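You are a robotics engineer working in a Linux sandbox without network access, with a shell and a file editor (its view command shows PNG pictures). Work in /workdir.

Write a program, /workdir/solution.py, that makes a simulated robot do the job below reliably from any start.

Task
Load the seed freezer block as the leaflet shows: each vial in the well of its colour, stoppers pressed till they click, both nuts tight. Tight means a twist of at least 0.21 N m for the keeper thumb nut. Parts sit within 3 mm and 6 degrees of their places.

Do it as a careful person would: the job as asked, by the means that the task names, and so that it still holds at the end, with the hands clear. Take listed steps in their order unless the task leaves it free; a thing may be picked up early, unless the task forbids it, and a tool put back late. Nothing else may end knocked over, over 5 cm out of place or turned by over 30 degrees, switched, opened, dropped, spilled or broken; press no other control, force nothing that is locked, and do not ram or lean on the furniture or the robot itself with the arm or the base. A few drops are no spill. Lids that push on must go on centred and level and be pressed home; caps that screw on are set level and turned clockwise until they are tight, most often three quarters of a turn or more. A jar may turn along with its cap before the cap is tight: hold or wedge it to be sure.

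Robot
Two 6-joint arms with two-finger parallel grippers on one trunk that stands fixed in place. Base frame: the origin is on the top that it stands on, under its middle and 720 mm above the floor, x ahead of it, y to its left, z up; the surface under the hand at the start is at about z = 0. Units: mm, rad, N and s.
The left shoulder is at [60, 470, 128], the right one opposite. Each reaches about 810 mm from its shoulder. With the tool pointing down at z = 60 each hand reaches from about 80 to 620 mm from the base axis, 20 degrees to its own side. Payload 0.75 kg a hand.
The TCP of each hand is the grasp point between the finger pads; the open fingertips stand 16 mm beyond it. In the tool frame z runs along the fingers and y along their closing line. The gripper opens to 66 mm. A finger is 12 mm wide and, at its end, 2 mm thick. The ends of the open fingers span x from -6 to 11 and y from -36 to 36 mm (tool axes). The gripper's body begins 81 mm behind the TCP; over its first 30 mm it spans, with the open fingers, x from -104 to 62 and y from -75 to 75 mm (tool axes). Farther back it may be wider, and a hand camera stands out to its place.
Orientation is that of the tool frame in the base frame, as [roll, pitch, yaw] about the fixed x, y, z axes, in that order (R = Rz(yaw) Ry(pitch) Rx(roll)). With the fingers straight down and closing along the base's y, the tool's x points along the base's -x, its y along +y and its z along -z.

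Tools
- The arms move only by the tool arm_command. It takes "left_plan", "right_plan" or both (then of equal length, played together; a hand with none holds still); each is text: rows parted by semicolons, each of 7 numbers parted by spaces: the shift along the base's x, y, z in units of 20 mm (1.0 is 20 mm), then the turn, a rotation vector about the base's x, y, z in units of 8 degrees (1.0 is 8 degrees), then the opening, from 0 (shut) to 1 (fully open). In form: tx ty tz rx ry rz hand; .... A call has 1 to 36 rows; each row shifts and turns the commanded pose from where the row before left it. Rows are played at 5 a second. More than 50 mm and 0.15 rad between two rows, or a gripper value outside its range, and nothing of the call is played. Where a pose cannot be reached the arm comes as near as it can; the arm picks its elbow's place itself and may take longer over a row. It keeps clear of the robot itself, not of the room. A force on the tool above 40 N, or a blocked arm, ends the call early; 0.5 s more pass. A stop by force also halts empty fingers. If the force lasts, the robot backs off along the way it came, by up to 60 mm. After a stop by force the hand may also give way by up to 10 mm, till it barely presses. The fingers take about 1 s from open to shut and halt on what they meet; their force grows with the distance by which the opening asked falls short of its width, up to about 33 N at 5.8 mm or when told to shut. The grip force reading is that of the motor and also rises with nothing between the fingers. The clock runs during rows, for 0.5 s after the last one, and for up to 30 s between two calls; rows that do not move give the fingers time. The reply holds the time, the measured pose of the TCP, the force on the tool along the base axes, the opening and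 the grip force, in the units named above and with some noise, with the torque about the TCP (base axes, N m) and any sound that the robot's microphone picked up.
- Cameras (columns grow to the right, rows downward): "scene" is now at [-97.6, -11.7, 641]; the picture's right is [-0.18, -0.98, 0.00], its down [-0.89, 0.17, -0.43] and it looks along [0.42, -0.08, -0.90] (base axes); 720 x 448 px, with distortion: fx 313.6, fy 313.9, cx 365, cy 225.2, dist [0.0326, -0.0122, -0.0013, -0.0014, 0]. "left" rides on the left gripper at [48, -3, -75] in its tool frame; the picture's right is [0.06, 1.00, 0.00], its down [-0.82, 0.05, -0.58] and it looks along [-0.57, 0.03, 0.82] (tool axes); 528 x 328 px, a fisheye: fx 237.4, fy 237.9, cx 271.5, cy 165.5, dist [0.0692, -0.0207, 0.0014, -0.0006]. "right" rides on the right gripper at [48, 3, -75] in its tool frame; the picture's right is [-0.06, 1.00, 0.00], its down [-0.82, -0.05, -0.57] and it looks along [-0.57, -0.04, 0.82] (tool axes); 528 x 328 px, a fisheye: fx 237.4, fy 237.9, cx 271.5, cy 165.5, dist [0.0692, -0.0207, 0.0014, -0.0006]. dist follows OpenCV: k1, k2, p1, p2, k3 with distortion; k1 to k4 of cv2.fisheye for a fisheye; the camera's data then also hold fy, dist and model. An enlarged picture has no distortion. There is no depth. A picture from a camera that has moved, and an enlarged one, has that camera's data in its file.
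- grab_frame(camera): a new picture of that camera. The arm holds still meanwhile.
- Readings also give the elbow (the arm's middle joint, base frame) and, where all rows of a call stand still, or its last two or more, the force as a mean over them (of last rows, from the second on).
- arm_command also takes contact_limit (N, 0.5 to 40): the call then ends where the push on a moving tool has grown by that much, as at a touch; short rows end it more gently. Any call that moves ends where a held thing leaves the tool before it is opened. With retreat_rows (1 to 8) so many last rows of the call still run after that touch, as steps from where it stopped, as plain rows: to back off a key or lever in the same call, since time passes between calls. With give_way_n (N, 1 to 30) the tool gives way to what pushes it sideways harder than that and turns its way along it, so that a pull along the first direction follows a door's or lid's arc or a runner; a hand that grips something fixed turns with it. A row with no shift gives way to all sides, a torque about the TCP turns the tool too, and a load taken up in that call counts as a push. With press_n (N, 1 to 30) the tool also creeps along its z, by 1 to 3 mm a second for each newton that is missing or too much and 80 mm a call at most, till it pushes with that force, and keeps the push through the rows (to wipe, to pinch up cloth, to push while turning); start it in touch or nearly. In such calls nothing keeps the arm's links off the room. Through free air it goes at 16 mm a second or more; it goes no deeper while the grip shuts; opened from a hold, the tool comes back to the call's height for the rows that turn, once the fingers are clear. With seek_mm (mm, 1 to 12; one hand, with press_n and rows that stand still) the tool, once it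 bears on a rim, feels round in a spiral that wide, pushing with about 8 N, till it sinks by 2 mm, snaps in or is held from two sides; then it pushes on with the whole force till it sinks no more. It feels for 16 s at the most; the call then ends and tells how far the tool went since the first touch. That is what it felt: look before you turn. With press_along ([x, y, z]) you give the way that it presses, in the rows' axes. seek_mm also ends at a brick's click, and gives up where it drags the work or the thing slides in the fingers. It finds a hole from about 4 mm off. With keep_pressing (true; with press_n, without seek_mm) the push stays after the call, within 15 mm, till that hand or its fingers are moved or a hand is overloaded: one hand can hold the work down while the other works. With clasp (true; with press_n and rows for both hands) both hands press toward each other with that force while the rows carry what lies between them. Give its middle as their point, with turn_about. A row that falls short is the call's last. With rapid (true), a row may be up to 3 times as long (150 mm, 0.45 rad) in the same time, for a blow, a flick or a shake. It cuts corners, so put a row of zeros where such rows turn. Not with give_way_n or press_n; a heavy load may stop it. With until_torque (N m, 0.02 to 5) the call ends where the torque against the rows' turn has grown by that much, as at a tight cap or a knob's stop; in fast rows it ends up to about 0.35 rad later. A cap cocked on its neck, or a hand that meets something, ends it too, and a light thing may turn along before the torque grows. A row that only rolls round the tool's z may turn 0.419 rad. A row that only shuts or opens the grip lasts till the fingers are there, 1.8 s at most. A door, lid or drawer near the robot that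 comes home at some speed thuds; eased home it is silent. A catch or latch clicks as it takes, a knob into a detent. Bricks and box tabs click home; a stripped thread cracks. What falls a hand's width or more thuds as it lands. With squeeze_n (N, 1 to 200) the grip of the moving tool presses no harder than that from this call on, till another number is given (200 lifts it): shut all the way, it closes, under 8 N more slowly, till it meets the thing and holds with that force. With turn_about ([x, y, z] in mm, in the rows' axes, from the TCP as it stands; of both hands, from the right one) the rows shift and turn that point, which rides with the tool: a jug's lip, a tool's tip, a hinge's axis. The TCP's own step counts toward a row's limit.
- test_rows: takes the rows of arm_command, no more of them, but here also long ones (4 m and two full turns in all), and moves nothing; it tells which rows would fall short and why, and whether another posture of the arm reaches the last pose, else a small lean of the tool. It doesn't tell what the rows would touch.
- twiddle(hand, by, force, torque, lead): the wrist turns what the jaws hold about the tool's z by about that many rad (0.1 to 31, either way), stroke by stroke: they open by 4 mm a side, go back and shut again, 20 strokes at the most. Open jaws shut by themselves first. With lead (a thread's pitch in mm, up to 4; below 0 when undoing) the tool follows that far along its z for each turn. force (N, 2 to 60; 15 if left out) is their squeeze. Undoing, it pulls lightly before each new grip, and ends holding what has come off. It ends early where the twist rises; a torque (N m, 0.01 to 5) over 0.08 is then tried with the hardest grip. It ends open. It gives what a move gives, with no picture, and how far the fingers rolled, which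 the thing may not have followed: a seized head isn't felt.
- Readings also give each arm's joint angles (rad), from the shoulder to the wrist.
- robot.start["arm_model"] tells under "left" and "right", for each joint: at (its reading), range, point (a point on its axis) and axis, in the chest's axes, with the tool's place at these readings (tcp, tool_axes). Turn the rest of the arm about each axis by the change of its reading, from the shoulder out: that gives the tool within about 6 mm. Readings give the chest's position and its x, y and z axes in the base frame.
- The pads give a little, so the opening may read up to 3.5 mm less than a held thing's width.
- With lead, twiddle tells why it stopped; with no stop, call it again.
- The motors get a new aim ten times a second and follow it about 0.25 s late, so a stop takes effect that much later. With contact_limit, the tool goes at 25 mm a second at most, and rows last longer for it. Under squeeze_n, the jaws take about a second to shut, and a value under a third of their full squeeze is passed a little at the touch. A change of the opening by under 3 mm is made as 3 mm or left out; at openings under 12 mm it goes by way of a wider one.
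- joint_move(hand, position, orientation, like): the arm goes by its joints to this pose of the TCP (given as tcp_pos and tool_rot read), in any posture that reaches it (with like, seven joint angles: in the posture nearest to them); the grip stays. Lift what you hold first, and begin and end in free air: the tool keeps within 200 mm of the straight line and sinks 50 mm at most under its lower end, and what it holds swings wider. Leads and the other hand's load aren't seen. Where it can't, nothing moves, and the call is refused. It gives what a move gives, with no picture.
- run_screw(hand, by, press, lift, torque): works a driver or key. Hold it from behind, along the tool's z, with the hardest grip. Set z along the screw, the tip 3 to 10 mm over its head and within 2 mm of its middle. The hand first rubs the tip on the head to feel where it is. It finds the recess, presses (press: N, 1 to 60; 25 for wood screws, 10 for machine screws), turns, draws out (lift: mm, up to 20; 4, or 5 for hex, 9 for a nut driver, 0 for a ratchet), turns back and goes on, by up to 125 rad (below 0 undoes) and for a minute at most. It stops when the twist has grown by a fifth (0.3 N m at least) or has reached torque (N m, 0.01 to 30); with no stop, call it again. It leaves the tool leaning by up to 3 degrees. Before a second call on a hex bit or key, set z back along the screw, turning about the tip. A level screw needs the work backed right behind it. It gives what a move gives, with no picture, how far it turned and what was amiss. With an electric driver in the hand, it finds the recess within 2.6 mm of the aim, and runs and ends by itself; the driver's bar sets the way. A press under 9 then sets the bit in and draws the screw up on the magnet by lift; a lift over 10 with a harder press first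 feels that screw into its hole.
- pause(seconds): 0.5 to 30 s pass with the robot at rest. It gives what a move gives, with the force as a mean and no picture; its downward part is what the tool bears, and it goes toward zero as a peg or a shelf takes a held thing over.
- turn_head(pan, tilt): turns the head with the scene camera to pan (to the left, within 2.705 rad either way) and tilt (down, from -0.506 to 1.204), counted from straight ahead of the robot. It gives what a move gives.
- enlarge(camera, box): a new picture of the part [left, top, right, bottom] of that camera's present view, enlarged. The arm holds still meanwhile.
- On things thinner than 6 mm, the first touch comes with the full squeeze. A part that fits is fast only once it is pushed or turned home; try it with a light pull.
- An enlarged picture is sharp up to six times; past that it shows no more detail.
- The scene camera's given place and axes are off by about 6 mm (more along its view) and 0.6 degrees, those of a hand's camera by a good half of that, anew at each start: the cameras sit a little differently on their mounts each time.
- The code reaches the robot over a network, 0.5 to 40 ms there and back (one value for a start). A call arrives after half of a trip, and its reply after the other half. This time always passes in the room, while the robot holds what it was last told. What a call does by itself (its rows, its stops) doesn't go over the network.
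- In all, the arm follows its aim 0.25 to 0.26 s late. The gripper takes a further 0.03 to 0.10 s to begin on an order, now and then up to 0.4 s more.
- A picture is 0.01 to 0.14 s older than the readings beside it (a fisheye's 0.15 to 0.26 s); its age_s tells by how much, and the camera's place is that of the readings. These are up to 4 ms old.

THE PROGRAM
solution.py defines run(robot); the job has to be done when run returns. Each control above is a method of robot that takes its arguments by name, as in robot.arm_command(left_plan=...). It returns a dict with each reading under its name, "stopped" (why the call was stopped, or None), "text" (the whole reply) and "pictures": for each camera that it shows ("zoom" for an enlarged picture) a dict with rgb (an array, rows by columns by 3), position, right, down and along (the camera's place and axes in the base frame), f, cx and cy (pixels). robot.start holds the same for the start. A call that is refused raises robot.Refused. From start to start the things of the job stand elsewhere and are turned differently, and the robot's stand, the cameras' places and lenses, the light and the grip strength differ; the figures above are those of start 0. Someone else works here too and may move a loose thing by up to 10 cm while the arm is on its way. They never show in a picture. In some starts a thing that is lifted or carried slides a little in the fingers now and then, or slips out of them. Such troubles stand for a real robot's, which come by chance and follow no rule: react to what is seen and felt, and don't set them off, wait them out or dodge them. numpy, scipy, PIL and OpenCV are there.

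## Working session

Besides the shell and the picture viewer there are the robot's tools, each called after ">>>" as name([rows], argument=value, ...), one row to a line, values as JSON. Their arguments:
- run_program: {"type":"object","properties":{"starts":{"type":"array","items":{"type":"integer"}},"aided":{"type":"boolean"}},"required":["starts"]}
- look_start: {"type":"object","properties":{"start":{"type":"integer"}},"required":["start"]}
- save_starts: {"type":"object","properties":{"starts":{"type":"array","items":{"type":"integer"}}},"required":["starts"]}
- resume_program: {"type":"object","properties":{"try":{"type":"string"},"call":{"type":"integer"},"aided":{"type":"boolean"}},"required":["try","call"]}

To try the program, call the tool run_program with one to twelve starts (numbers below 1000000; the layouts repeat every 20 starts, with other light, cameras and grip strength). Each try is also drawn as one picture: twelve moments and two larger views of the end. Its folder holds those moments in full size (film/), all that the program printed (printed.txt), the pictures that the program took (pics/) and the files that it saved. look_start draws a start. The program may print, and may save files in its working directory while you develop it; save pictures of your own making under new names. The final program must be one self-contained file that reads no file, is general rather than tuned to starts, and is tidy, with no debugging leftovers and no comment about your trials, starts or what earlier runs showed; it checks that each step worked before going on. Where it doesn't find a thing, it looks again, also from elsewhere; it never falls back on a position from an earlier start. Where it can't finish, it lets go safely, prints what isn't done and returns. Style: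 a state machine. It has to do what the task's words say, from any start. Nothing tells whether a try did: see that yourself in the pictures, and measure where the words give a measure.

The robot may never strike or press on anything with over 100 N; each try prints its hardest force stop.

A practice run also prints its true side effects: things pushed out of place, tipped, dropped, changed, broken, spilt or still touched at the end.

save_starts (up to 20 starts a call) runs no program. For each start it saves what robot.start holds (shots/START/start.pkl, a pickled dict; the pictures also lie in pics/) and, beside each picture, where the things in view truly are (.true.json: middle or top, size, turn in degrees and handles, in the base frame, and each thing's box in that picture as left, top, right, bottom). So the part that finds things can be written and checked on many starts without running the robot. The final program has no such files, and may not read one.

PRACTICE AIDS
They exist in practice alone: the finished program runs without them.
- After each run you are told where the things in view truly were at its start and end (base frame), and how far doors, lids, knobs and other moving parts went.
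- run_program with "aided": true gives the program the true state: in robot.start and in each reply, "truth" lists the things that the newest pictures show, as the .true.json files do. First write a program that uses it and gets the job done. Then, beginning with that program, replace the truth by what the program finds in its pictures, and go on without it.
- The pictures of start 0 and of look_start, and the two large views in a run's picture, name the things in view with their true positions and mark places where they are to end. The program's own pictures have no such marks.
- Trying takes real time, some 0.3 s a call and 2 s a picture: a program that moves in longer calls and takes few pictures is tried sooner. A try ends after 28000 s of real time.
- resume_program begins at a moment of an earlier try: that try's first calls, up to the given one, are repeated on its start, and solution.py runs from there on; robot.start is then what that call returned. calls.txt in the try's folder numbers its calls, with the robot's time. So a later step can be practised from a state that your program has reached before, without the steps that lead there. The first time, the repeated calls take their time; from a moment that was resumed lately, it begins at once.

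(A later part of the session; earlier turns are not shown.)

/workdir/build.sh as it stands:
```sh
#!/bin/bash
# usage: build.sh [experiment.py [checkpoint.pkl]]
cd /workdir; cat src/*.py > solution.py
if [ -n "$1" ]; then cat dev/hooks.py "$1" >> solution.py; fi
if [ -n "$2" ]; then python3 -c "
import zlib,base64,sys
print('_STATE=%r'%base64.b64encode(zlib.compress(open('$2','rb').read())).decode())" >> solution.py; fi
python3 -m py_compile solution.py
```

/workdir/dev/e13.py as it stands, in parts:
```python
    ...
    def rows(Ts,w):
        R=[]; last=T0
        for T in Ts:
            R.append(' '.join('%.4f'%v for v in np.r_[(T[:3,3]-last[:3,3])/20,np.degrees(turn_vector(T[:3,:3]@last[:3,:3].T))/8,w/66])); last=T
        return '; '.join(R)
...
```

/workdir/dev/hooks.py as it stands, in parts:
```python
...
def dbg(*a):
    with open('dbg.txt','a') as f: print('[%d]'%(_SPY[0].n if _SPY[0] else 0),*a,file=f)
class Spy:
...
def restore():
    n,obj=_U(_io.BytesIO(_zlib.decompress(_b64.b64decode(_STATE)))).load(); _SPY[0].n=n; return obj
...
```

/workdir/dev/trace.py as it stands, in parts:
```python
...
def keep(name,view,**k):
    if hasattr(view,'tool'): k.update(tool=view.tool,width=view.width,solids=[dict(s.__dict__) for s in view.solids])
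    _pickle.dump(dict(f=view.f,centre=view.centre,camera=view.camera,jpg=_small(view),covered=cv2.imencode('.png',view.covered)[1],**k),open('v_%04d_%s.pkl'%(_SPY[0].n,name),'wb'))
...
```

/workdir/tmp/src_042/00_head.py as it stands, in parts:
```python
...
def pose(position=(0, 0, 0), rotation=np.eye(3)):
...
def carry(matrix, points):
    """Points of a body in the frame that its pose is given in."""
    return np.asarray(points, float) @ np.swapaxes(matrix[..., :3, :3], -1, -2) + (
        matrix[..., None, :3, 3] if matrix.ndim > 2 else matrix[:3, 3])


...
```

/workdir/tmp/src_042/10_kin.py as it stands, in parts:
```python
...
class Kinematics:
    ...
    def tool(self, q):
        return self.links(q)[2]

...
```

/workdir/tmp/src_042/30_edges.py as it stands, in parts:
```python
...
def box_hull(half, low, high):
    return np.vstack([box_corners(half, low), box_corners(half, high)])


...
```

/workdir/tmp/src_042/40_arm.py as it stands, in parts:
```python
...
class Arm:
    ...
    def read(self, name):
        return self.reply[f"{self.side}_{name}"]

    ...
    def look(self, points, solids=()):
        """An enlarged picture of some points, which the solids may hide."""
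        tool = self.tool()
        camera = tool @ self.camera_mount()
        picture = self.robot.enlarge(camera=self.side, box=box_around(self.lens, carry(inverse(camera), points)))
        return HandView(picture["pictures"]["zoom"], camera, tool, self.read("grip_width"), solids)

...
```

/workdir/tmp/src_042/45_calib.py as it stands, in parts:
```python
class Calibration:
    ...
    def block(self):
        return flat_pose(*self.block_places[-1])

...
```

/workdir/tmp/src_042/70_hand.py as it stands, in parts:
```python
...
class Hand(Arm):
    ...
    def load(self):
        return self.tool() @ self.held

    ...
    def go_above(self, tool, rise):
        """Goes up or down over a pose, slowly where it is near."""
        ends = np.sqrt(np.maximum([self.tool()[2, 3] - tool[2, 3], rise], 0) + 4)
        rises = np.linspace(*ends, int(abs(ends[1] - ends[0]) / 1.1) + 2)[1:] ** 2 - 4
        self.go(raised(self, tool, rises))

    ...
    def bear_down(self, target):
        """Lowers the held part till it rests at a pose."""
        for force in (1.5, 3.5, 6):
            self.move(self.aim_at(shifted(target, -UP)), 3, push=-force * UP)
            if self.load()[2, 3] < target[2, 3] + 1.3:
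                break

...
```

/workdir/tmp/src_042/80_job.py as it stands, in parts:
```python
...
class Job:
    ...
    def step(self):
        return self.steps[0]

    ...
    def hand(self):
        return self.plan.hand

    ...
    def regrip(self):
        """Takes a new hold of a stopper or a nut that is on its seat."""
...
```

```bash
cd /workdir && awk '/== insert the purple vial.s stopper/{f=1} f' runs/042_start104/dbg.txt | grep -v "settled\|== " | cut -c1-170 | head -120
```

```text
[271]   block right 4 [-0.7  -0.04  0.29 -0.04  0.11  0.19] 0.92 254
[272]   load stopper chg [-0.32 -0.13  0.17 -0.19 -0.04] grip pt [ 3.29 -0.1   7.23] lean 0.7 z 86.6 0.92 145 w 23.5
[276]   push -0.5 3 miss [ 0.39  0.5  -0.9 ] load [443.37  42.87  69.  ] F [1.8, 4.2, 6.2] tq 0.03 q6 0.05 
[277]   push -1.5 2 miss [0.29 0.59 2.2 ] load [443.26  42.92  66.1 ] F [0.0, -0.8, 10.5] tq -0.03 q6 0.05 
[278]   load stopper chg [ 0.49 -0.02 -0.17  0.04 -0.47] grip pt [ 3.06 -0.13  7.57] lean 0.5 z 65.9 0.89 117 w 24.0
[279]   press 6 F [-5.7, -8.7, 11.5] at [443.09  43.19  65.22] 
[280]   press 10 F [-8.5, -11.8, 17.3] at [443.34  42.28  64.24] snap
[281]   push 0.0 1 miss [0.27 0.31 0.39] load [443.6   42.48  64.62] F [-0.6, -1.7, 7.4] tq -0.04 q6 0.05 snap
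[284]   find stopper off [-0.08  0.22  0.09 -0.  ] at [443.21  42.1   64.59] 0.85 119  
[286]   plan left 1.4 tilt 0.15 [224.91 -76.26   9.5 ] 
[288]   scan 9 -> 9  
[290]   find stopper off [ 0.09 -0.07  1.3  -0.  ] at [225.91 -77.15   1.31] 0.89 155  
[292]   find stopper off [-0.21  0.21  0.11  0.  ] at [225.71 -76.94   1.42] 0.98 159  
[295]   load stopper chg [ 0.11 -0.08 -0.46 -0.32  0.12] grip pt [ 2.03 -0.01  8.56] lean 1.1 z 115.4 0.83 135 w 23.1
[298]   load stopper chg [ 0.29  0.11 -0.23  0.3  -0.29] grip pt [1.86 0.03 8.83] lean 0.5 z 127.3 0.85 139 w 23.1
[300]   block left 4 [ 0.4  -0.25 -0.34  0.2   0.01 -0.17] 1.00 323
[301]   load stopper chg [-0.36 -0.03  0.35  0.02  0.27] grip pt [ 2.1  -0.    8.44] lean 0.0 z 89.3 0.85 138 w 23.1
[306]   push -0.5 3 miss [0.25 0.58 2.09] load [397.45  49.73  71.33] F [2.4, -3.6, 5.2] tq 0.07 q6 -0.01 
[307]   push -1.5 2 miss [-0.06  0.68 -1.34] load [397.01  49.99  66.4 ] F [-0.2, 0.0, 3.8] tq -0.00 q6 -0.01 
[308]   push -1.5 2 miss [0.35 0.41 1.76] load [397.5   49.65  65.  ] F [-0.9, 1.7, 7.6] tq -0.02 q6 -0.01 
[309]   load stopper chg [-0.18 -0.31  0.34 -0.23 -0.17] grip pt [ 2.26 -0.25  8.07] lean 0.4 z 65.3 0.90 146 w 24.0
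[310]   press 6 F [0.3, -1.3, 9.3] at [397.25  49.61  65.14] 
[311]   press 10 F [-3.8, 5.3, 15.6] at [397.21  50.26  65.24] 
[312]   press 14 F [-4.6, 6.4, 20.9] at [396.62  50.7   64.04] snap
[313]   push 0.0 1 miss [0.1 0.1 0.1] load [396.72  50.77  64.14] F [6.2, -9.3, 6.0] tq -0.04 q6 -0.01 snap
[316]   find stopper off [ 0.11 -1.05  0.3   0.  ] at [397.2   50.04  64.8 ] 0.91 158  
[316]   plan left 0.8 tilt 0.00 [155.54   6.     9.64] 
[319]   scan 8 -> 8  
[321]   find stopper off [-0.02  0.53  1.88 -0.  ] at [155.41   6.13   1.84] 0.90 156  
[326]   find stopper off [ 0.11 -0.3  -0.17  0.  ] at [155.52   5.83   1.67] 0.95 163  
[329]   load stopper chg [ 0.45  0.09 -0.36  0.08  0.23] grip pt [3.44 0.07 9.58] lean 0.5 z 121.8 0.80 137 w 23.1
[331]   load stopper chg [ 0.18 -0.12 -0.04 -0.53 -0.73] grip pt [3.44 0.08 9.63] lean 0.9 z 126.9 0.80 138 w 23.1
[333]   block left 4 [-0.17  0.08 -0.22  0.26 -0.11  0.05] 1.00 260
[334]   load stopper chg [-0.27 -0.24  0.21  0.29  0.56] grip pt [ 3.57 -0.23  9.42] lean 0.4 z 88.0 0.91 156 w 23.5
[340]   push -0.5 3 miss [-0.43  0.86  0.45] load [351.59  56.54  69.88] F [1.9, -3.9, 6.6] tq 0.01 q6 -0.20 
[341]   push -1.5 1 miss [ 0.47  0.76 -1.76] load [352.34  56.42  66.18] F [-4.3, 4.7, 2.4] tq 0.03 q6 -0.20 
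[342]   push -1.5 1 miss [0.97 0.28 1.55] load [353.02  55.88  64.96] F [9.4, -12.5, 14.0] tq -0.01 q6 -0.21 
[343]   load stopper chg [-0.15  0.02  0.26  0.05  0.04] grip pt [ 3.71 -0.22  9.16] lean 0.3 z 65.2 0.90 154 w 24.0
[344]   press 6 F [7.0, -10.3, 14.7] at [351.98  56.03  64.33] 
[345]   press 10 F [-4.8, 6.3, 15.4] at [351.69  56.36  64.33] 
[346]   press 14 F [0.8, -1.0, 23.7] at [351.62  56.49  64.23] 
[347]   press 18 F [2.0, -4.1, 33.0] at [351.36  56.49  64.23] 
[348] STOPPED arm_command stopped in row 2 (left hand): the force on the tool passed its limit at 40 N (the readings are from after the stop); the commanded pose is now t
[348]   press 21 F [0.5, -0.1, 0.9] at [351.41  56.38  63.93] 
[349]   push 0.0 1 miss [ 0.  -0.   0.1] load [351.41  56.38  64.03] F [-0.1, -0.1, -0.4] tq 0.01 q6 -0.21 
[352]   find stopper off [-0.03 -0.79  0.25 -0.  ] at [351.94  56.16  64.75] 0.85 146  
[354]   find stopper off [-0.31 -0.51  0.17  0.  ] at [352.32  56.62  64.92] 0.93 160  
[359]   find stopper off [ 0.07 -0.17 -0.31  0.  ] at [352.27  56.8   64.61] 0.95 164  
[361]   press 6 F [3.8, -6.0, 13.2] at [351.27  56.87  64.31] 
[362]   press 10 F [4.9, -6.4, 23.4] at [351.32  56.91  64.31] 
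[363]   press 14 F [-1.7, 3.3, 24.7] at [351.43  57.01  64.31] 
[364] STOPPED arm_command stopped in row 3 (left hand): the force on the tool passed its limit at 40 N (the readings are from after the stop); the commanded pose is now t
[364]   press 18 F [0.3, 0.1, -0.3] at [351.91  56.7   64.01] 
[365]   push 0.0 1 miss [ 0.09 -0.    0.1 ] load [352.05  56.74  64.11] F [1.2, 0.2, 0.2] tq -0.01 q6 0.70 
[368]   find stopper off [-0.13 -1.02  1.78 -0.  ] at [352.07  56.38  66.28] 0.93 160  
[370]   find stopper off [-0.02 -0.08 -1.63  0.  ] at [352.1   56.46  64.65] 0.91 156  
[373]   find stopper off [ 0.3   0.05 -0.54  0.  ] at [351.8   56.45  64.11] 0.92 159  
[375]   press 6 F [-4.9, 6.8, 7.7] at [351.67  56.49  64.11] 
[376]   press 10 F [10.2, -14.1, 22.8] at [351.57  56.59  64.11] 
[377]   press 14 F [4.4, -5.3, 28.2] at [351.67  56.59  64.11] 
[378]   press 18 F [3.2, -5.5, 34.0] at [351.81  56.48  64.01] 
[379]   press 21 F [2.6, -2.6, 36.7] at [351.81  56.48  63.91] 
[380] STOPPED arm_command stopped in row 3 (left hand): the force on the tool passed its limit at 40 N (the readings are from after the stop); the commanded pose is now t
[380]   press 24 F [0.1, 1.1, -0.3] at [351.96  56.51  64.01] 
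[381]   push 0.0 1 miss [0.1 0.1 0. ] load [352.07  56.61  64.01] F [-1.9, 1.6, -0.8] tq 0.02 q6 0.84 
[384]   find stopper off [-0.2  -1.31  0.32 -0.  ] at [352.19  56.66  64.82] 0.92 159  
[384] TROUBLE the stopper doesn't click
[397]   scan 7 -> 7  
[400]   find stopper off [ 0.21 -0.71  0.42 -0.  ] at [351.69  56.12  64.92] 0.92 158  
[402]   find stopper off [ 0.11  0.04 -0.53  0.  ] at [351.58  56.1   64.39] 0.86 148  
[405]   find stopper off [ 0.26 -0.05 -0.3   0.  ] at [351.33  56.18  64.09] 0.95 164  
[407]   press 6 F [8.4, -11.6, 18.5] at [351.21  56.1   64.  ] 
[408]   press 10 F [5.7, -8.2, 24.9] at [351.21  56.1   64.  ] 
[409]   press 14 F [1.5, -1.8, 29.7] at [351.16  56.18  64.  ] 
[410] STOPPED arm_command stopped in row 2 (left hand): the force on the tool passed its limit at 40 N (the readings are from after the stop); the commanded pose is now t
[410]   press 18 F [0.3, -0.5, 0.3] at [351.3   56.07  64.  ] 
[411]   push 0.0 1 miss [-0. -0. -0.] load [351.3   56.09  64.  ] F [0.2, -0.7, 0.2] tq 0.02 q6 -0.60 
[414]   find stopper off [ 0.16 -0.59  0.31 -0.  ] at [351.72  56.    64.81] 0.90 155  
[416]   find stopper off [-0.04 -0.05  0.1   0.  ] at [351.77  56.04  64.91] 0.88 151  
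[419]   find stopper off [ 0.16  0.19 -0.24 -0.  ] at [351.58  55.87  64.68] 0.93 160  
[421]   press 6 F [8.0, -9.3, 16.9] at [351.42  55.83  64.58] 
[422]   press 10 F [-1.1, 2.1, 17.0] at [351.27  56.14  64.69] 
[423]   press 14 F [-1.2, 2.8, 24.8] at [351.27  56.26  64.69] 
[424]   press 18 F [-5.2, 5.7, 31.2] at [351.37  56.26  64.58] 
[425] STOPPED arm_command stopped in row 3 (left hand): the force on the tool passed its limit at 40 N (the readings are from after the stop); the commanded pose is now t
[425]   press 21 F [1.1, -0.9, 0.3] at [351.47  56.26  64.58] 
[426]   push 0.0 1 miss [-0.01 -0.   -0.  ] load [351.52  56.28  64.58] F [0.9, -0.9, 0.5] tq -0.02 q6 -0.60 
[429]   find stopper off [ 0.26 -0.78  0.21 -0.  ] at [351.65  56.2   64.71] 0.90 155  
[431]   find stopper off [-0.02  0.16  0.09 -0.  ] at [351.64  56.04  64.8 ] 0.89 153  
[434]   find stopper off [ 0.18  0.01 -0.3  -0.  ] at [351.47  56.05  64.5 ] 0.94 162  
[436]   press 6 F [8.5, -12.5, 17.4] at [351.43  56.21  64.5 ] 
[437]   press 10 F [-1.3, 3.5, 17.1] at [351.43  56.21  64.5 ] 
[438]   press 14 F [2.5, -2.5, 28.4] at [351.33  56.21  64.5 ] 
[439]   press 18 F [-2.4, 2.5, 33.0] at [351.33  56.21  64.5 ] 
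[440] STOPPED arm_command stopped in row 3 (left hand): the force on the tool passed its limit at 40 N (the readings are from after the stop); the commanded pose is now t
[440]   press 21 F [0.6, 0.5, 0.0] at [351.43  56.11  64.5 ] 
[441]   push 0.0 1 miss [-0.01 -0.   -0.  ] load [351.48  56.13  64.5 ] F [0.1, 0.3, 0.0] tq 0.03 q6 -0.60 
[444]   find stopper off [ 0.39 -0.83  0.45  0.  ] at [351.53  56.26  64.95] 0.92 158  
[444] TROUBLE the stopper doesn't click
```

```bash
cd /workdir && cat src/40_arm.py src/60_plan.py
```

```text
# ---------------------------------------------------------------- the arms

FULL_OPENING = 66.0
# Cuts through a finger, in the tool's axes: z, least x, greatest x, thickness.
FINGER_SECTIONS = np.array([(16.0, -4.0, 9.0, 2.5), (-42.0, -18.0, 22.0, 27.0), (-70.0, -18.0, 22.0, 27.0)])

# The joints are springs with dry friction, which grows with the weight that they bear.
STIFFNESS = np.array([150.0, 140.0, 215.0, 40.0, 90.0, 18.0])    # N m / rad
FRICTION = np.array([0.38, 1.2, 1.3, 0.085, 0.33, 0.04])          # N m
FRICTION_SHARE = np.array([0.0, 0.15, 0.0, 0.0, 0.0, 0.0])
UNDERRATED = np.array([0.0, 0.08, 0.0, 0.0, 0.0, 0.0])           # of the weight, what shows in the readings
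SAG = np.array([0.0, 0.0028, 0.0016, 0.0, 0.0, 0.0])             # rad / N m of weight


def finger_hulls(width):
    """The corners of the two fingers, in the tool's axes."""
    return [np.array([(x, side * (width / 2 + y), z) for z, back, front, thick in FINGER_SECTIONS
                      for x in (back, front) for y in (0, thick)]) for side in (-1, 1)]


class Arm:
    """Moves one arm by its true tool pose, which is the reading corrected by the calibration."""

    # Calibration: joint offsets (6), give of the joints under their load (6), camera mount (6).
    USUAL = np.r_[np.zeros(9), 0.004, 0.0055, np.zeros(7)]
    SPREAD = np.array([0.012, 0.012, 0.015, 0.035, 0.035, 0.035,
                       1e-5, 0.001, 0.002, 0.004, 0.004, 1e-5,
                       2.5, 2.5, 2.5, 0.006, 0.006, 0.006])

    def __init__(self, robot, side):
        self.robot, self.side, self.reply = robot, side, robot.start
        self.kin = Kinematics(robot.start["arm_model"][side], robot.start["chest position"])
        self.lens = robot.start["pictures"][side]
        self.mount = inverse(self.reading()) @ camera_pose(self.lens)
        self.errors = self.USUAL.copy()
        self.opening = min(self.read("grip_width"), FULL_OPENING)
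        self.sounds = ""
        self.feel_aim()

    # readings

    def read(self, name):
        return self.reply[f"{self.side}_{name}"]

    def reading(self):
        return pose(self.read("tcp_pos"), Rotation.from_euler("xyz", self.read("tool_rot")).as_matrix())

    def motors(self):
        return self.kin.joints(self.reading())

    def motor_torques(self):
        """What the motors give beyond holding the arm's weight."""
        q = self.motors()
        wrist = self.kin.links(q)[1]
        return (UNDERRATED * self.kin.weight_torques(q) - self.kin.axes(q)[0] @ self.read("torque")
                - self.kin.torques(q, wrist, np.array(self.read("wrist_force"))))

    # calibration

    def joint_errors(self, q, errors):
        return errors[:6] + errors[6:12] * self.kin.weight_torques(q)

    def true_tool(self, motors):
        return self.kin.tool(motors + self.joint_errors(motors, self.errors))

    def true_camera(self, motors, errors):
        return self.kin.tool(motors + self.joint_errors(motors, errors)) @ self.mount @ small_pose(errors[12:])

    def camera_mount(self):
        return self.mount @ small_pose(self.errors[12:])

    def tool(self):
        return self.true_tool(self.motors())

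    def motors_for(self, tool):
        q = self.kin.joints(tool)
        return q - self.joint_errors(q - self.joint_errors(q, self.errors), self.errors)

    # pictures

    def look(self, points, solids=()):
        """An enlarged picture of some points, which the solids may hide."""
        tool = self.tool()
        camera = tool @ self.camera_mount()
        picture = self.robot.enlarge(camera=self.side, box=box_around(self.lens, carry(inverse(camera), points)))
        return HandView(picture["pictures"]["zoom"], camera, tool, self.read("grip_width"), solids)

    # motion

    def call(self, control, **arguments):
        self.reply = getattr(self.robot, control)(**arguments)
        self.sounds += str(self.reply.get("heard") or "")
        return self.reply["stopped"]

    def friction(self, q):
        return FRICTION + FRICTION_SHARE * np.abs(self.kin.weight_torques(q))

    def command(self, q, torques):
        """The commanded joint angles with which the motors give these torques at these angles."""
        return q + torques / STIFFNESS - SAG * self.kin.weight_torques(q)

    def drag(self):
        """The part of the springs' torques that friction can bear; the motors' readings tell it roughly."""
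        q, felt = self.motors(), self.motor_torques()
        springs = np.clip((self.aim - self.command(q, 0)) * STIFFNESS, felt - FRICTION, felt + FRICTION)
        return np.clip(springs, -self.friction(q), self.friction(q))

    def feel_aim(self):
        """Tells the command from the motors' torques, after the robot has set it by itself."""
        self.aim = self.command(self.motors(), self.motor_torques())

    def play(self, commands, **options):
        """Plays commanded joint angles, one set a row. Returns why it was stopped, if it was."""
        rows, last = [], self.kin.tool(self.aim)
        for tool in self.kin.tool(np.array(commands)):
            step = np.r_[tool[:3, 3] - last[:3, 3], turn_vector(tool[:3, :3] @ last[:3, :3].T)]
            parts = int(max(np.linalg.norm(step[:3]) / 49, np.linalg.norm(step[3:]) / 0.145)) + 1
            row = np.r_[step[:3] / parts / 20, np.degrees(step[3:]) / parts / 8, self.opening / FULL_OPENING]
            rows += [" ".join(f"{v:.5f}" for v in row)] * parts
            last = tool
        for first in range(0, len(rows), 36):
            stopped = self.call("arm_command", **{f"{self.side}_plan": "; ".join(rows[first:first + 36])}, **options)
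            if stopped:
                self.feel_aim()
                return stopped
        self.aim = np.array(commands[-1])
        return None

    def follow(self, tools, push=None, **options):
        """Goes through poses, leading each joint by as much as its friction holds it back.

        Without push the way is free. With it, the tool may bear on something, with these
        forces (one for all poses, or one for each).
        """
        tools, q, drag, commands = np.array(tools), self.motors(), self.drag(), []
        forces = np.broadcast_to(0.0 if push is None else push, (len(tools), 3))
        for goal, tool, force in zip(self.motors_for(tools), tools, forces):
            drag = np.clip(drag + 8 * STIFFNESS * (goal - q), -self.friction(goal), self.friction(goal))
            commands.append(self.command(goal, drag + self.kin.torques(goal, tool[:3, 3], force)))
            q = goal
        stopped = self.play(commands + commands[-1:], **options)
        if push is None and not stopped:
            self.aim = self.command(self.motors(), self.drag())
        return stopped

    def go(self, tools, **options):
        """Follows poses to their end."""
        stopped = self.follow(tools, **options)
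        if stopped:
            raise Trouble(f"the {self.side} arm was {stopped.split(';')[0]}")
        if np.linalg.norm((self.tool() - tools[-1])[:3, 3]) > 25:
            raise Trouble(f"the {self.side} arm has fallen short")

    def move(self, goal, step=8.0, **options):
        self.go(line(self.tool(), goal, step), **options)

    def settle(self, goal, sideways=0.5, upright=1.5, point=(0, 0, 0), tries=5):
        """Brings a point of the tool to where it is at the goal."""
        for _ in range(tries):
            miss = carry(self.tool(), point) - carry(goal, point)
            if np.linalg.norm(miss[:2]) < sideways and abs(miss[2]) < upright:
                break
            self.move(goal)

    def press(self, tool, force):
        """Bears down with a force, from a pose in touch. The joints' friction is taken to resist it."""
        q = self.motors_for(tool)
        torques = self.kin.torques(q, tool[:3, 3], -force * UP)
        return self.play([self.command(q, torques + self.friction(q) * np.tanh(torques / self.friction(q) / 2))] * 3)

    def wait(self, rows=1, **options):
        """Keeps the command, while the fingers go to their opening."""
        plan = "; ".join([f"0 0 0 0 0 0 {self.opening / FULL_OPENING:.4f}"] * rows)
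        return self.call("arm_command", **{f"{self.side}_plan": plan}, **options)

    def open_to(self, width, rows=1, **options):
        self.opening = float(np.clip(width, 0, FULL_OPENING))
        return self.wait(rows, **options)


# ---------------------------------------------------------------- planning

@dataclass(frozen=True)
class Grip:
    height: float       # of the part's point that comes between the pads
    depth: float        # of that point beyond the TCP
    width: float        # what the fingers read when they hold the part

    @property
    def opening(self):
        return self.width + 13


GRIPS = {"vial": Grip(46, 6, 22.6), "cartridge": Grip(54, 6, 22.6), "stopper": Grip(14, 8.5, 23.8),
         "nut": Grip(11, 10.5, 26.2), "plate": Grip(17, 9, 13.0)}
CARRY_HEIGHT = 125.0    # of a part's underside
TILTS = (0.0, 0.15, -0.15, 0.3, -0.3, 0.42, -0.42, 0.52, -0.52, 0.62, -0.62, 0.72)
CLOCKWISE = -np.arange(48) * np.pi / 24
LEAST_ELBOW = 0.55
LEAST_REACH = 145.0
TOO_COSTLY = 60.0


def grip_pose(kind, tilt):
    """The pose of the tool in the axes of a part that it grips."""
    grip, rotation = GRIPS[kind], tool_rotation(0.0, tilt)
    return pose(grip.height * UP - rotation @ [2.5, 0, grip.depth], rotation)


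def clear_of(kind):
    """How far above its grip on a part the hand is clear of that."""
    return HEIGHTS[kind] - GRIPS[kind].height + 26


def lattice(*ticks):
    return np.stack(np.meshgrid(*ticks), -1).reshape(-1, len(ticks))


BODY_POINTS = np.vstack([lattice(np.linspace(-104, 62, 10), np.linspace(-75, 75, 9), [-81.0]),
                         lattice(np.linspace(-104, 62, 7), np.linspace(-75, 75, 6), [-120.0]),
                         lattice(np.linspace(30, 70, 4), np.linspace(-22, 22, 4), [-60.0])])
BODY_SOLIDS = [Solid(pose((-21, 0, 0)), (83, 75), -200, -81), Solid(pose((50, 0, 0)), (20, 22), -81, -60)]


def finger_points(width):
    z, back, front, thick = FINGER_SECTIONS[::-1].T
    return np.vstack([lattice(np.linspace(np.interp(at, z, back), np.interp(at, z, front), 4),
                              np.outer((-1, 1), width / 2 + np.array([0, np.interp(at, z, thick)])).ravel(), [at])
                      for at in (16, 9, 2, -6, -14, -22, -31, -42, -56)])


def part_points(kind):
    """Points on the outside of a part."""
    if kind == "plate":
        return lattice(np.linspace(-1, 1, 22) * PLATE_HALF[0], np.linspace(-1, 1, 7) * PLATE_HALF[1], [0.0])
    return np.vstack([circle_points(radius, z, 8) for radius, *ends in SHAPES[kind] for z in ends])


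def clearance(arm, tools, width, solids, load=np.zeros((0, 3))):
    """The room that is left around the hand, its load and the forearm, beyond what they may be off."""
    points = np.vstack([BODY_POINTS, finger_points(width), load])
    placed = carry(tools, points)
    room = distance_to(solids, placed, 40) - 1.5 - 0.04 * np.linalg.norm(points, axis=1)
    tips = [carry(solid.pose, solid.core * UP) for solid in solids if 0 < solid.corner < 7]     # of thin things
    off_tips = distance_to(BODY_SOLIDS, carry(inverse(tools), np.reshape(tips, (-1, 3))), 46) - 6
    over_table = placed[..., :len(BODY_POINTS), 2] - 7
    elbow, wrist, as_read = arm.kin.links(arm.motors_for(tools))
    barred = cylinder(flat_pose(*arm.kin.shoulder[:2]), 117, 24, 92)      # the robot keeps its fingers out of this
    off_base = 2 * distance_to([barred], carry(as_read, finger_points(FULL_OPENING)))
    forearm = wrist[..., None, :] + np.linspace(0, 0.8, 6)[:, None] * (elbow - wrist)[..., None, :]
    return np.concatenate([room, off_tips, over_table, off_base, distance_to(solids, forearm, 80) - 45], -1).min(-1)


def wrist_of(arm, tools):
    """The wrist's place as seen from the shoulder."""
    return tools[..., :3, 3] - arm.kin.hand * tools[..., :3, 2] - arm.kin.shoulder


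def raised(arm, tools, rise):
    """Poses straight above others; but drawn in where the arm is too short for that, and out where its base is near."""
    tools = shifted(tools, np.multiply.outer(rise, UP))
    wrist, kin = wrist_of(arm, tools), arm.kin
    longest = kin.upper ** 2 + kin.fore ** 2 + 2 * kin.upper * kin.fore * np.cos(LEAST_ELBOW)
    excess = np.hypot(wrist[..., 0], wrist[..., 1]) - np.sqrt(np.maximum(longest - wrist[..., 2] ** 2, 0))
    lack = np.minimum(LEAST_REACH - np.linalg.norm(tools[..., :2, 3] - kin.shoulder[:2], axis=-1), rise)
    return shifted(tools, unit(wrist * [1, 1, 0]) * (np.maximum(lack, 0) - np.maximum(excess, 0))[..., None])


def strain(arm, tools):
    """The cost of the postures for some poses; a stretched arm is hard to aim."""
    q = arm.kin.joints(tools)
    cost = (np.maximum(1.0 - q[..., 2], 0) / 0.22) ** 2 + (q[..., 3] / 0.7) ** 2 + 0.03 * q[..., 5] ** 2
    return np.where((arm.kin.slack(q) > 0.08) & (q[..., 2] > LEAST_ELBOW), cost, np.inf)


def ways_in(arm, part, where, grip, world):
    """The poses of a tool with some grip on a part at a pose, turned step by step about its axis, and their costs."""
    tools = where @ pose(rotation=about(2, CLOCKWISE[::24] if part.kind == "plate" else CLOCKWISE)) @ grip
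    costs = strain(arm, tools)
    fit = np.isfinite(costs)
    if fit.any():
        rises = (CARRY_HEIGHT - where[2, 3]) * np.array([0, 0.1, 0.25, 0.5, 1])
        way = raised(arm, tools[fit][:, None], rises)
        reached = arm.kin.slack(arm.kin.joints(way)).min(1) > 0.03
        room = clearance(arm, way, GRIPS[part.kind].opening, world.solids(without=[part])).min(1)
        costs[fit] += np.where(reached, 4 * np.exp(-room / 2.5), np.inf)
    for bad in world.bad_poses:
        costs += 6 * np.exp(-((pose_vector(inverse(bad) @ tools) / [25, 25, 25, 0.3, 0.3, 0.6]) ** 2).sum(1))
    return tools, costs


def ways_to_take(arm, part, grip, world):
    return ways_in(arm, part, part.pose, grip, world)


def ways_to_put(arm, part, where, grip, world):
    """As ways_in. A nut over the block must have room for its first turn as well."""
    tools, costs = ways_in(arm, part, where, grip, world)
    if part.kind == "nut" and where[2, 3] > BLOCK_TOP:
        costs = costs + 0.2 * np.max([np.roll(costs, -k) for k in range(8)], 0)
    return tools, costs


@dataclass
class Plan:
    """How one hand moves a part: to its seat, or to a spot on the table within the other hand's reach."""
    cost: float
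    hand: "Hand"
    part: Part
    grip: np.ndarray
    spot: np.ndarray = None


def plan_move(hands, part, target, world):
    """The cheapest way for one hand to take a part and, if a pose is given, to put it there."""
    best = Plan(np.inf, None, part, None)
    for tilt in TILTS:
        grip = grip_pose(part.kind, tilt)
        for hand in hands:
            cost = (tilt / (0.35 if tilt > 0 else 0.27)) ** 2
            if cost < best.cost:
                cost += ways_to_take(hand, part, grip, world)[1].min()
            if cost < best.cost and target is not None:
                cost += ways_to_put(hand, part, target, grip, world)[1].min()
            if cost < best.cost:
                best = Plan(cost, hand, part, grip)
    return best


def free_spots(part, world, ranking):
    """Flat poses with room for a part, in the order of a ranking of places, and well apart."""
    places = GRID[::8, ::8][ndimage.binary_erosion(world.table, iterations=25)[::8, ::8]]
    solids, given = world.solids(without=[part]), []
    yaws = np.arange(8) * np.pi / 8 if part.kind == "plate" else np.zeros(1)
    for place in places[np.argsort(ranking(places))]:
        if all(np.linalg.norm(place - other) > 40 for other in given):
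            spots = pose(place, about(2, yaws))
            roomy = spots[distance_to(solids, carry(spots, part_points(part.kind)), 40).min(1) > 32]
            given += [place] * bool(len(roomy))
            yield from roomy


@contextmanager
def moved(part, where):
    """Supposes a part to be elsewhere for a while."""
    real, part.pose = part.pose, where
    yield
    part.pose = real


def plan_relay(hands, part, seat, world):
    """The plan for moving a part to a spot from which it is easy to bring to its seat, with the cost of both."""
    def farther_shoulder(places):
        return np.max([np.linalg.norm(places - hand.kin.shoulder, axis=1) for hand in hands], 0)

    best = Plan(np.inf, None, part, None)
    for spot in islice(free_spots(part, world, farther_shoulder), 14 if part.kind == "plate" else 4):
        first = plan_move(hands, part, spot, world)
        if first.cost + 3 < best.cost:
            with moved(part, spot):
                cost = first.cost + 3 + plan_move(hands, part, seat, world).cost
            if cost < best.cost:
                best = Plan(cost, first.hand, part, first.grip, spot)
    return best


def plan_step(hands, part, seat, world):
    """The plan for bringing a part to its seat, or the first half of it if it must be set down on the way."""
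    direct = plan_move(hands, part, seat, world)
    return direct if direct.cost < 9 else min(direct, plan_relay(hands, part, seat, world), key=lambda plan: plan.cost)


def plan_clearing(hands, steps, world):
    """The plan for moving a part aside that would be hemmed in by the next step, or None."""
    loaded = copy(world)
    loaded.seated = world.seated + [Part(steps[0].kind, steps[0].home)]
    for part in world.loose:
        later = [step for step in steps[1:] if step.name == part.name]
        if later and distance_to(solids_of("block", world.block), part.middle, 200) < 130:
            cost = plan_move(hands, part, None, loaded).cost
            if cost > 12 and plan_move(hands, part, None, world).cost < cost - 3:
                plan = plan_relay(hands, part, world.block @ later[-1].seat, world)
                if plan.cost < TOO_COSTLY:
                    return plan
    return None


def plan_stroke(hands, nut, world):
    """The hand and the first pose for the longest clockwise turn of a nut on its stud."""
    best = (-np.inf, None, None)
    for hand in hands:
        for tilt in TILTS:
            tools, costs = ways_to_take(hand, nut, grip_pose("nut", tilt), world)
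            lengths = np.cumprod([np.roll(costs < 6, -k) for k in range(len(costs))], 0).sum(0)
            merits = np.where(lengths > 3, np.log(lengths + 1) - abs(tilt) - 0.13 * np.minimum(costs, 6), -np.inf)
            if merits.max() > best[0]:
                best = merits.max(), hand, tools[merits.argmax()]
    if best[1] is None:
        raise Trouble("neither hand has room to turn the nut")
    return best[1:]


def sweep(arm, start, goal):
    """Poses from one pose to another, with the wrist going round the shoulder. What is upright stays so."""
    (first, last), ends = arm.kin.joints(np.array([start, goal])), wrist_of(arm, np.array([start, goal]))
    spin = last[0] - first[0] - last[5] + first[5]
    rest = turn_vector(about(2, -spin) @ goal[:3, :3] @ start[:3, :3].T)
    radii = np.hypot(ends[:, 0], ends[:, 1])
    length = np.linalg.norm([radii.max() * (last[0] - first[0]), radii[1] - radii[0], ends[1, 2] - ends[0, 2]])
    count = int(max(length / 27, (abs(spin) + np.linalg.norm(rest)) / 0.1)) + 3
    share = 0.5 - 0.5 * np.cos(np.pi * np.arange(count + 1) / count)
    waist, radius, height = (a + share * (b - a) for a, b in ((first[0], last[0]), radii, ends[:, 2]))
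    rotations = about(2, share * spin) @ turn(share[:, None] * rest) @ start[:3, :3]
    wrists = arm.kin.shoulder + np.column_stack([radius * np.cos(waist), radius * np.sin(waist), height])
    return pose(wrists + arm.kin.hand * rotations[..., 2], rotations)


def route(arm, goal, width, solids, load):
    """A sweep to the goal, drawn in, swung ahead and lifted as far as needed to keep clear; None if none does."""
    plain = sweep(arm, arm.tool(), goal)
    bump = np.minimum(1.5 * np.sin(np.linspace(0, np.pi, len(plain))), 1)
    inward = -unit(wrist_of(arm, plain) * [1, 1, 0]) * bump[:, None]
    ends = clearance(arm, plain[[0, -1]], width, solids, load)
    wanted = np.minimum(8, np.where(np.arange(len(plain)) < len(plain) / 2, ends[0], ends[1]) - 1 + 9 * bump)
    best = (-5, None)
    for pull, ahead, rise in sorted(lattice([0, 30, 70, 120, 180, 250], [0, 80, 150], [0, 25, 60]), key=sum):
        tools = raised(arm, shifted(plain, pull * inward + np.outer(bump, (ahead, 0, 0))), rise * bump)
        q = arm.kin.joints(tools)
        if arm.kin.slack(q[2:]).min() > -0.1 and np.abs(np.diff(q, axis=0)).max() < 1:
            spare = (clearance(arm, tools, width, solids, load) - wanted).min()
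            if spare >= 0:
                return tools[1:]
            if spare > best[0]:
                best = spare, tools[1:]
    return best[1]


def calibration_poses(arm, world, count, random):
    """Poses above the studs' height from which the hand camera sees the rings, chosen to tell the most."""
    block, n = world.block, 3000
    centre = block[:3, 3] + BLOCK_TOP * UP
    places = centre + np.column_stack([random.uniform(-220, 220, (n, 2)), random.uniform(120, 190, n)])
    heading = np.arctan2(*(places - arm.kin.shoulder)[:, 1::-1].T)
    rotations = (about(2, heading) @ about(0, random.uniform(-0.25, 0.25, n))
                 @ about(1, np.pi - random.uniform(-0.15, 0.45, n)) @ about(2, random.uniform(-2.4, 2.4, n)))
    tools = pose(places, rotations)
    q = arm.kin.joints(tools)
    rings = carry(block, [(*well, BLOCK_TOP) for well in WELLS.values()])
    local = carry(inverse(tools @ arm.mount), rings)
    pixels = lens_pixels(arm.lens, local) / arm.lens["rgb"].shape[1::-1]
    distance = np.linalg.norm(local.mean(1), axis=1)
    good = ((arm.kin.slack(q) > 0.05) & (q[:, 2] > 0.7) & (np.abs(pixels[..., 0] - 0.5) < 0.3).all(1)
            & (pixels[..., 1] > 0.03).all(1) & (pixels[..., 1] < 0.62).all(1) & (distance < 330))
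    good[good] = clearance(arm, tools[good], FULL_OPENING, world.solids()) > 25
    if good.sum() < count:
        raise Trouble(f"the {arm.side} hand has no view of the block")
    q, tools, distance = q[good], tools[good], distance[good]
    seen = inverse(arm.true_camera(q, arm.USUAL)) @ block
    slopes = np.stack([pose_vector(inverse(block) @ arm.true_camera(q, arm.USUAL + 1e-3 * step) @ seen)
                       for step in np.diag(arm.SPREAD)], -1) / 1e-3
    slopes /= np.array([0.4, 0.4, 0.5, 0.005, 0.005, 0.003])[:, None] * (distance / 200)[:, None, None] ** 2
    gains, known, chosen = np.swapaxes(slopes, 1, 2) @ slopes, np.eye(len(arm.SPREAD)), []
    for _ in range(count):
        chosen.append(np.linalg.slogdet(known + gains)[1].argmax())
        known = known + gains[chosen[-1]]
    return tools[sorted(chosen, key=lambda i: q[i, 5])]
```

```bash
cd /workdir && python3 - <<'E'
import pickle
L=pickle.load(open('runs/042_start104/calls.pkl','rb'))
for n,name,k,r in L:
    if 338<=n<=349:
        print(n,name,r.get('t'),r.get('heard'),r.get('left_tcp_pos'),r.get('left_wrist_force'),r.get('left_grip_width'),r.get('left_grip_force'))
print(L[341][3]['text'][:900])
print('----')
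print(L[342][3]['text'][:900])
print('----')
print(L[311][3]['text'][:900])
import collections,glob
c=collections.Counter()
for f in glob.glob('runs/04[12]_start*/calls.pkl'):
    for n,name,k,r in pickle.load(open(f,'rb')):
        if r.get('heard'): c[(name,str(r['heard']))]+=1
print(c)
E
```

```text
338 arm_command 447.6 None [353.5, 55.5, 100.7] [4.4, -5.3, -4.5] 24.0 33.1
339 arm_command 448.5 None [353.6, 55.8, 101.0] [4.1, -5.8, -3.0] 24.0 33.3
340 arm_command 449.8 None [352.9, 56.9, 94.4] [1.9, -3.9, 6.6] 24.0 33.4
341 arm_command 450.8 None [353.8, 56.8, 90.7] [-4.3, 4.7, 2.4] 24.0 33.1
342 arm_command 451.7 None [354.3, 56.3, 89.5] [9.4, -12.5, 14.0] 24.0 33.0
343 enlarge None None None None None None
344 arm_command 453.0 None [353.4, 56.3, 88.6] [7.0, -10.3, 14.7] 24.0 33.2
345 arm_command 454.1 None [353.1, 56.7, 88.6] [-4.8, 6.3, 15.4] 24.0 33.0
346 arm_command 455.3 None [353.0, 56.8, 88.5] [0.8, -1.0, 23.7] 24.0 33.0
347 arm_command 456.4 None [352.8, 56.8, 88.5] [2.0, -4.1, 33.0] 24.0 32.9
348 arm_command 457.3 None [352.8, 56.7, 88.2] [0.5, -0.1, 0.9] 24.0 33.0
349 arm_command 458.3 None [352.8, 56.7, 88.3] [-0.1, -0.1, -0.4] 24.0 33.0
t: 451.7
left_tcp_pos: [354.3, 56.3, 89.5]
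left_tool_rot: [3.136, 0.005, 2.391]
left_wrist_force: [9.4, -12.5, 14.0]
left_torque: [0.3, 0.28, -0.01]
left_grip_width: 24.0
left_grip_force: 33.0
left_joint angles: [0.955, 0.574, 0.0, 1.192, -0.007, 1.372, 0.204]
left_elbow: [182.9, 296.2, 348.0]
right_tcp_pos: [287.5, -472.4, 233.2]
right_tool_rot: [-3.114, 0.009, -3.131]
right_wrist_force: [1.2, -0.7, -0.2]
right_torque: [0.03, 0.07, -0.02]
right_grip_width: 37.0
right_grip_force: 0.0
right_joint angles: [0.014, -0.442, 0.0, 1.984, -0.028, 1.59, 0.003]
right_elbow: [-14.0, -471.1, 424.8]
left joints allow a turn about the tool's z of: [3.142, -2.793]
chest position: [0.0, -0.1, 128.1]
chest axes: [[1.0, 0.0, 0.0001], [0.0, 1.0, 0.0], [-0.0001, 0.0, 1.0]]
head pan, tilt: [-0.002, 1.0]
----
2.29 times; it has an f, cx and cy of its own
----
t: 418.9
left_tcp_pos: [396.1, 52.5, 87.2]
left_tool_rot: [-3.136, 0.138, 2.264]
left_wrist_force: [-4.6, 6.4, 20.9]
left_mean force: [-4.62, 4.71, 20.27]
left_torque: [-0.44, -0.41, 0.05]
left_grip_width: 24.0
left_grip_force: 33.5
left_joint angles: [0.892, 0.583, 0.0, 1.192, 0.003, 1.23, 0.012]
left_elbow: [195.0, 303.0, 346.1]
right_tcp_pos: [287.9, -471.9, 232.7]
right_tool_rot: [-3.114, 0.005, -3.131]
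right_wrist_force: [2.8, -0.1, 0.1]
right_mean force: [2.8, 0.51, 0.05]
right_torque: [0.04, -0.03, 0.01]
right_grip_width: 37.0
right_grip_force: 0.1
right_joint angles: [0.014, -0.438, 0.0, 1.984, -0.028, 1.59, 0.003]
right_elbow: [-13.0, -471.1, 424.9]
left joints allow a turn about the tool's z of: [2.967, -2.967]
chest position: [0.0, -0.1, 128.1]
chest axes: [[1.0, 0.0, 0.0003], [0.0, 1.0, 0.0], [-0.0003, 0.0, 1.0]]
head pan, tilt: [-0.002, 1.0]
heard: snap
Counter({('arm_command', 'snap'): 163})
```

```bash
cd /workdir && ls runs/042_start104 | grep ck_ | tail -12; cat > dev/snaps.py <<'E'
import glob,re,collections,numpy as np
c=collections.Counter(); rows=[]
for f in sorted(glob.glob('runs/0[34]*_start*/dbg.txt')):
    T=open(f).read()
    for s in re.split(r'\n(?=\[\d+\] == )',T):
        if '== press' in s[:30]:
            P=re.findall(r'press (\d+) F \[([^\]]*)\] at \[([^\]]*)\] ?(\w*)',s)
            if not P: c[0]+=1; continue
            c[(int(P[-1][0]),P[-1][3])]+=1
            z=[float(p[2].split()[2]) for p in P]; F=[float(p[1].split(',')[2]) for p in P]
            if len(P)>1 and P[-1][3]: rows.append((z[-2],z[-1],F[-2],F[-1]))
print(sorted(c.items(),key=str)); r=np.array(rows); np.set_printoptions(precision=2,suppress=True)
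print(len(r),'before',np.percentile(r[:,0],[0,5,50,95,100]),'after',np.percentile(r[:,1],[0,5,50,95,100]),'drop',np.percentile(r[:,0]-r[:,1],[0,5,50,95,100]))
print('F before',np.percentile(r[:,2],[0,5,50,95,100]),'F at',np.percentile(r[:,3],[0,5,50,95,100]))
E
python3 dev/snaps.py
cat dev/trace.py > dev/e43.py; cat >> dev/e43.py <<'E'
def run(robot):
    robot=Spy(robot); job=restore(); hand=job.hand; part=job.plan.part
    def show(tag):
        v=hand.look(carry(job.world.block@job.step.home,box_hull((30,30),-40,40)))
        keep(tag,v)
        print(tag,[(t['name'],t['centre']) for t in robot.truth if np.linalg.norm(np.array(t['centre'][:2])-part.pose[:2,3])<15])
    show('a')
    job.regrip(); show('b')
    t=hand.tool(); hand.go_above(t,7); show('c'); print(hand.tool()[2,3]-t[2,3])
    hand.go_above(t,14); show('d'); print(hand.tool()[2,3]-t[2,3])
    hand.bear_down(job.seat); show('e'); print(hand.sounds)
E
./build.sh dev/e43.py runs/042_start104/ck_regrip_352.pkl
```

```text
ck_insert_245.pkl
ck_insert_269.pkl
ck_insert_298.pkl
ck_insert_331.pkl
ck_insert_59.pkl
ck_insert_87.pkl
ck_recover_384.pkl
ck_regrip_352.pkl
ck_regrip_368.pkl
ck_regrip_400.pkl
ck_regrip_414.pkl
ck_regrip_429.pkl
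[((10, 'snap'), 157), ((14, 'snap'), 69), ((18, ''), 2), ((18, 'snap'), 4), ((21, ''), 3), ((24, ''), 1), ((24, 'snap'), 1), ((6, 'snap'), 56), (0, 127)]
231 before [62.6  64.47 65.11 65.75 66.39] after [61.42 63.28 64.07 64.66 65.5 ] drop [0.19 0.79 1.06 1.49 2.6 ]
F before [ 5.7   8.95 15.5  22.1  36.4 ] F at [-0.4  15.55 22.4  30.6  35.1 ]
```

>>> resume_program(try="042_start104", call=352, aided=true)

```text
start 104: the program ran to its end; ended at 474 s after 16 calls; force stops 1, the hardest at 40 N; side effects: freezer bung is still touched; picture: runs/043_start104/film.png
truly, at the start (base frame, mm): seed freezer block middle [375.0, 76.0, 50.0], turned 172.0 degrees; seed vial middle [276.0, 424.0, 31.0], turned 120.0 degrees; seed vial middle [157.0, 88.0, 31.0], turned -83.0 degrees; seed vial middle [167.0, 245.0, 31.0], turned -173.0 degrees; seed vial middle [559.0, 122.0, 31.0], turned 15.0 degrees; seed vial middle [568.0, 223.0, 31.0], turned -105.0 degrees; seed vial middle [209.0, 82.0, 31.0], turned 33.0 degrees; seed vial middle [489.0, 253.0, 31.0], turned 0.0 degrees; silica gel cartridge middle [573.0, 282.0, 36.0], turned -164.0 degrees; keeper plate middle [559.0, -351.0, 12.0], turned 163.0 degrees; stopper middle [311.0, -285.0, 10.0], turned -115.0 degrees; stopper middle [230.0, -134.0, 10.0], turned -29.0 degrees; stopper middle [223.0, -77.0, 10.0], turned 143.0 degrees; stopper middle [329.0, -192.0, 10.0], turned 109.0 degrees; stopper middle [551.0, -86.0, 10.0], turned 38.0 degrees; stopper middle [455.0, -95.0, 10.0], turned 35.0 degrees
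truly, at the end (base frame, mm): seed freezer block middle [375.0, 76.0, 50.0], turned 172.0 degrees; seed vial middle [447.0, 90.0, 41.0], turned 51.0 degrees; seed vial middle [402.0, 97.0, 41.0], turned -53.0 degrees; seed vial middle [356.0, 103.0, 41.0], turned -159.0 degrees; seed vial middle [310.0, 109.0, 41.0], turned -46.0 degrees; seed vial middle [440.0, 43.0, 41.0], turned -136.0 degrees; seed vial middle [394.0, 50.0, 41.0], turned 48.0 degrees; seed vial middle [348.0, 56.0, 41.0], turned -31.0 degrees; silica gel cartridge middle [303.0, 62.0, 46.0], turned 53.0 degrees; keeper plate middle [559.0, -351.0, 12.0], turned 163.0 degrees; stopper middle [311.0, -285.0, 10.0], turned -115.0 degrees; stopper middle [230.0, -134.0, 10.0], turned -29.0 degrees; stopper middle [394.0, 50.0, 74.0], turned 165.0 degrees; stopper middle [329.0, -192.0, 10.0], turned 109.0 degrees; stopper middle [551.0, -86.0, 10.0], turned 38.0 degrees; stopper middle [440.0, 43.0, 74.0], turned 41.0 degrees
a [('seed vial', [349.0, 56.0, 41.0])]
b [('seed vial', [349.0, 56.0, 41.0])]
c [('seed vial', [348.0, 56.0, 45.0])]
3.3980866374210166
d [('seed vial', [348.0, 56.0, 55.0])]
13.40824326862483
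e [('seed vial', [348.0, 56.0, 41.0])]
```

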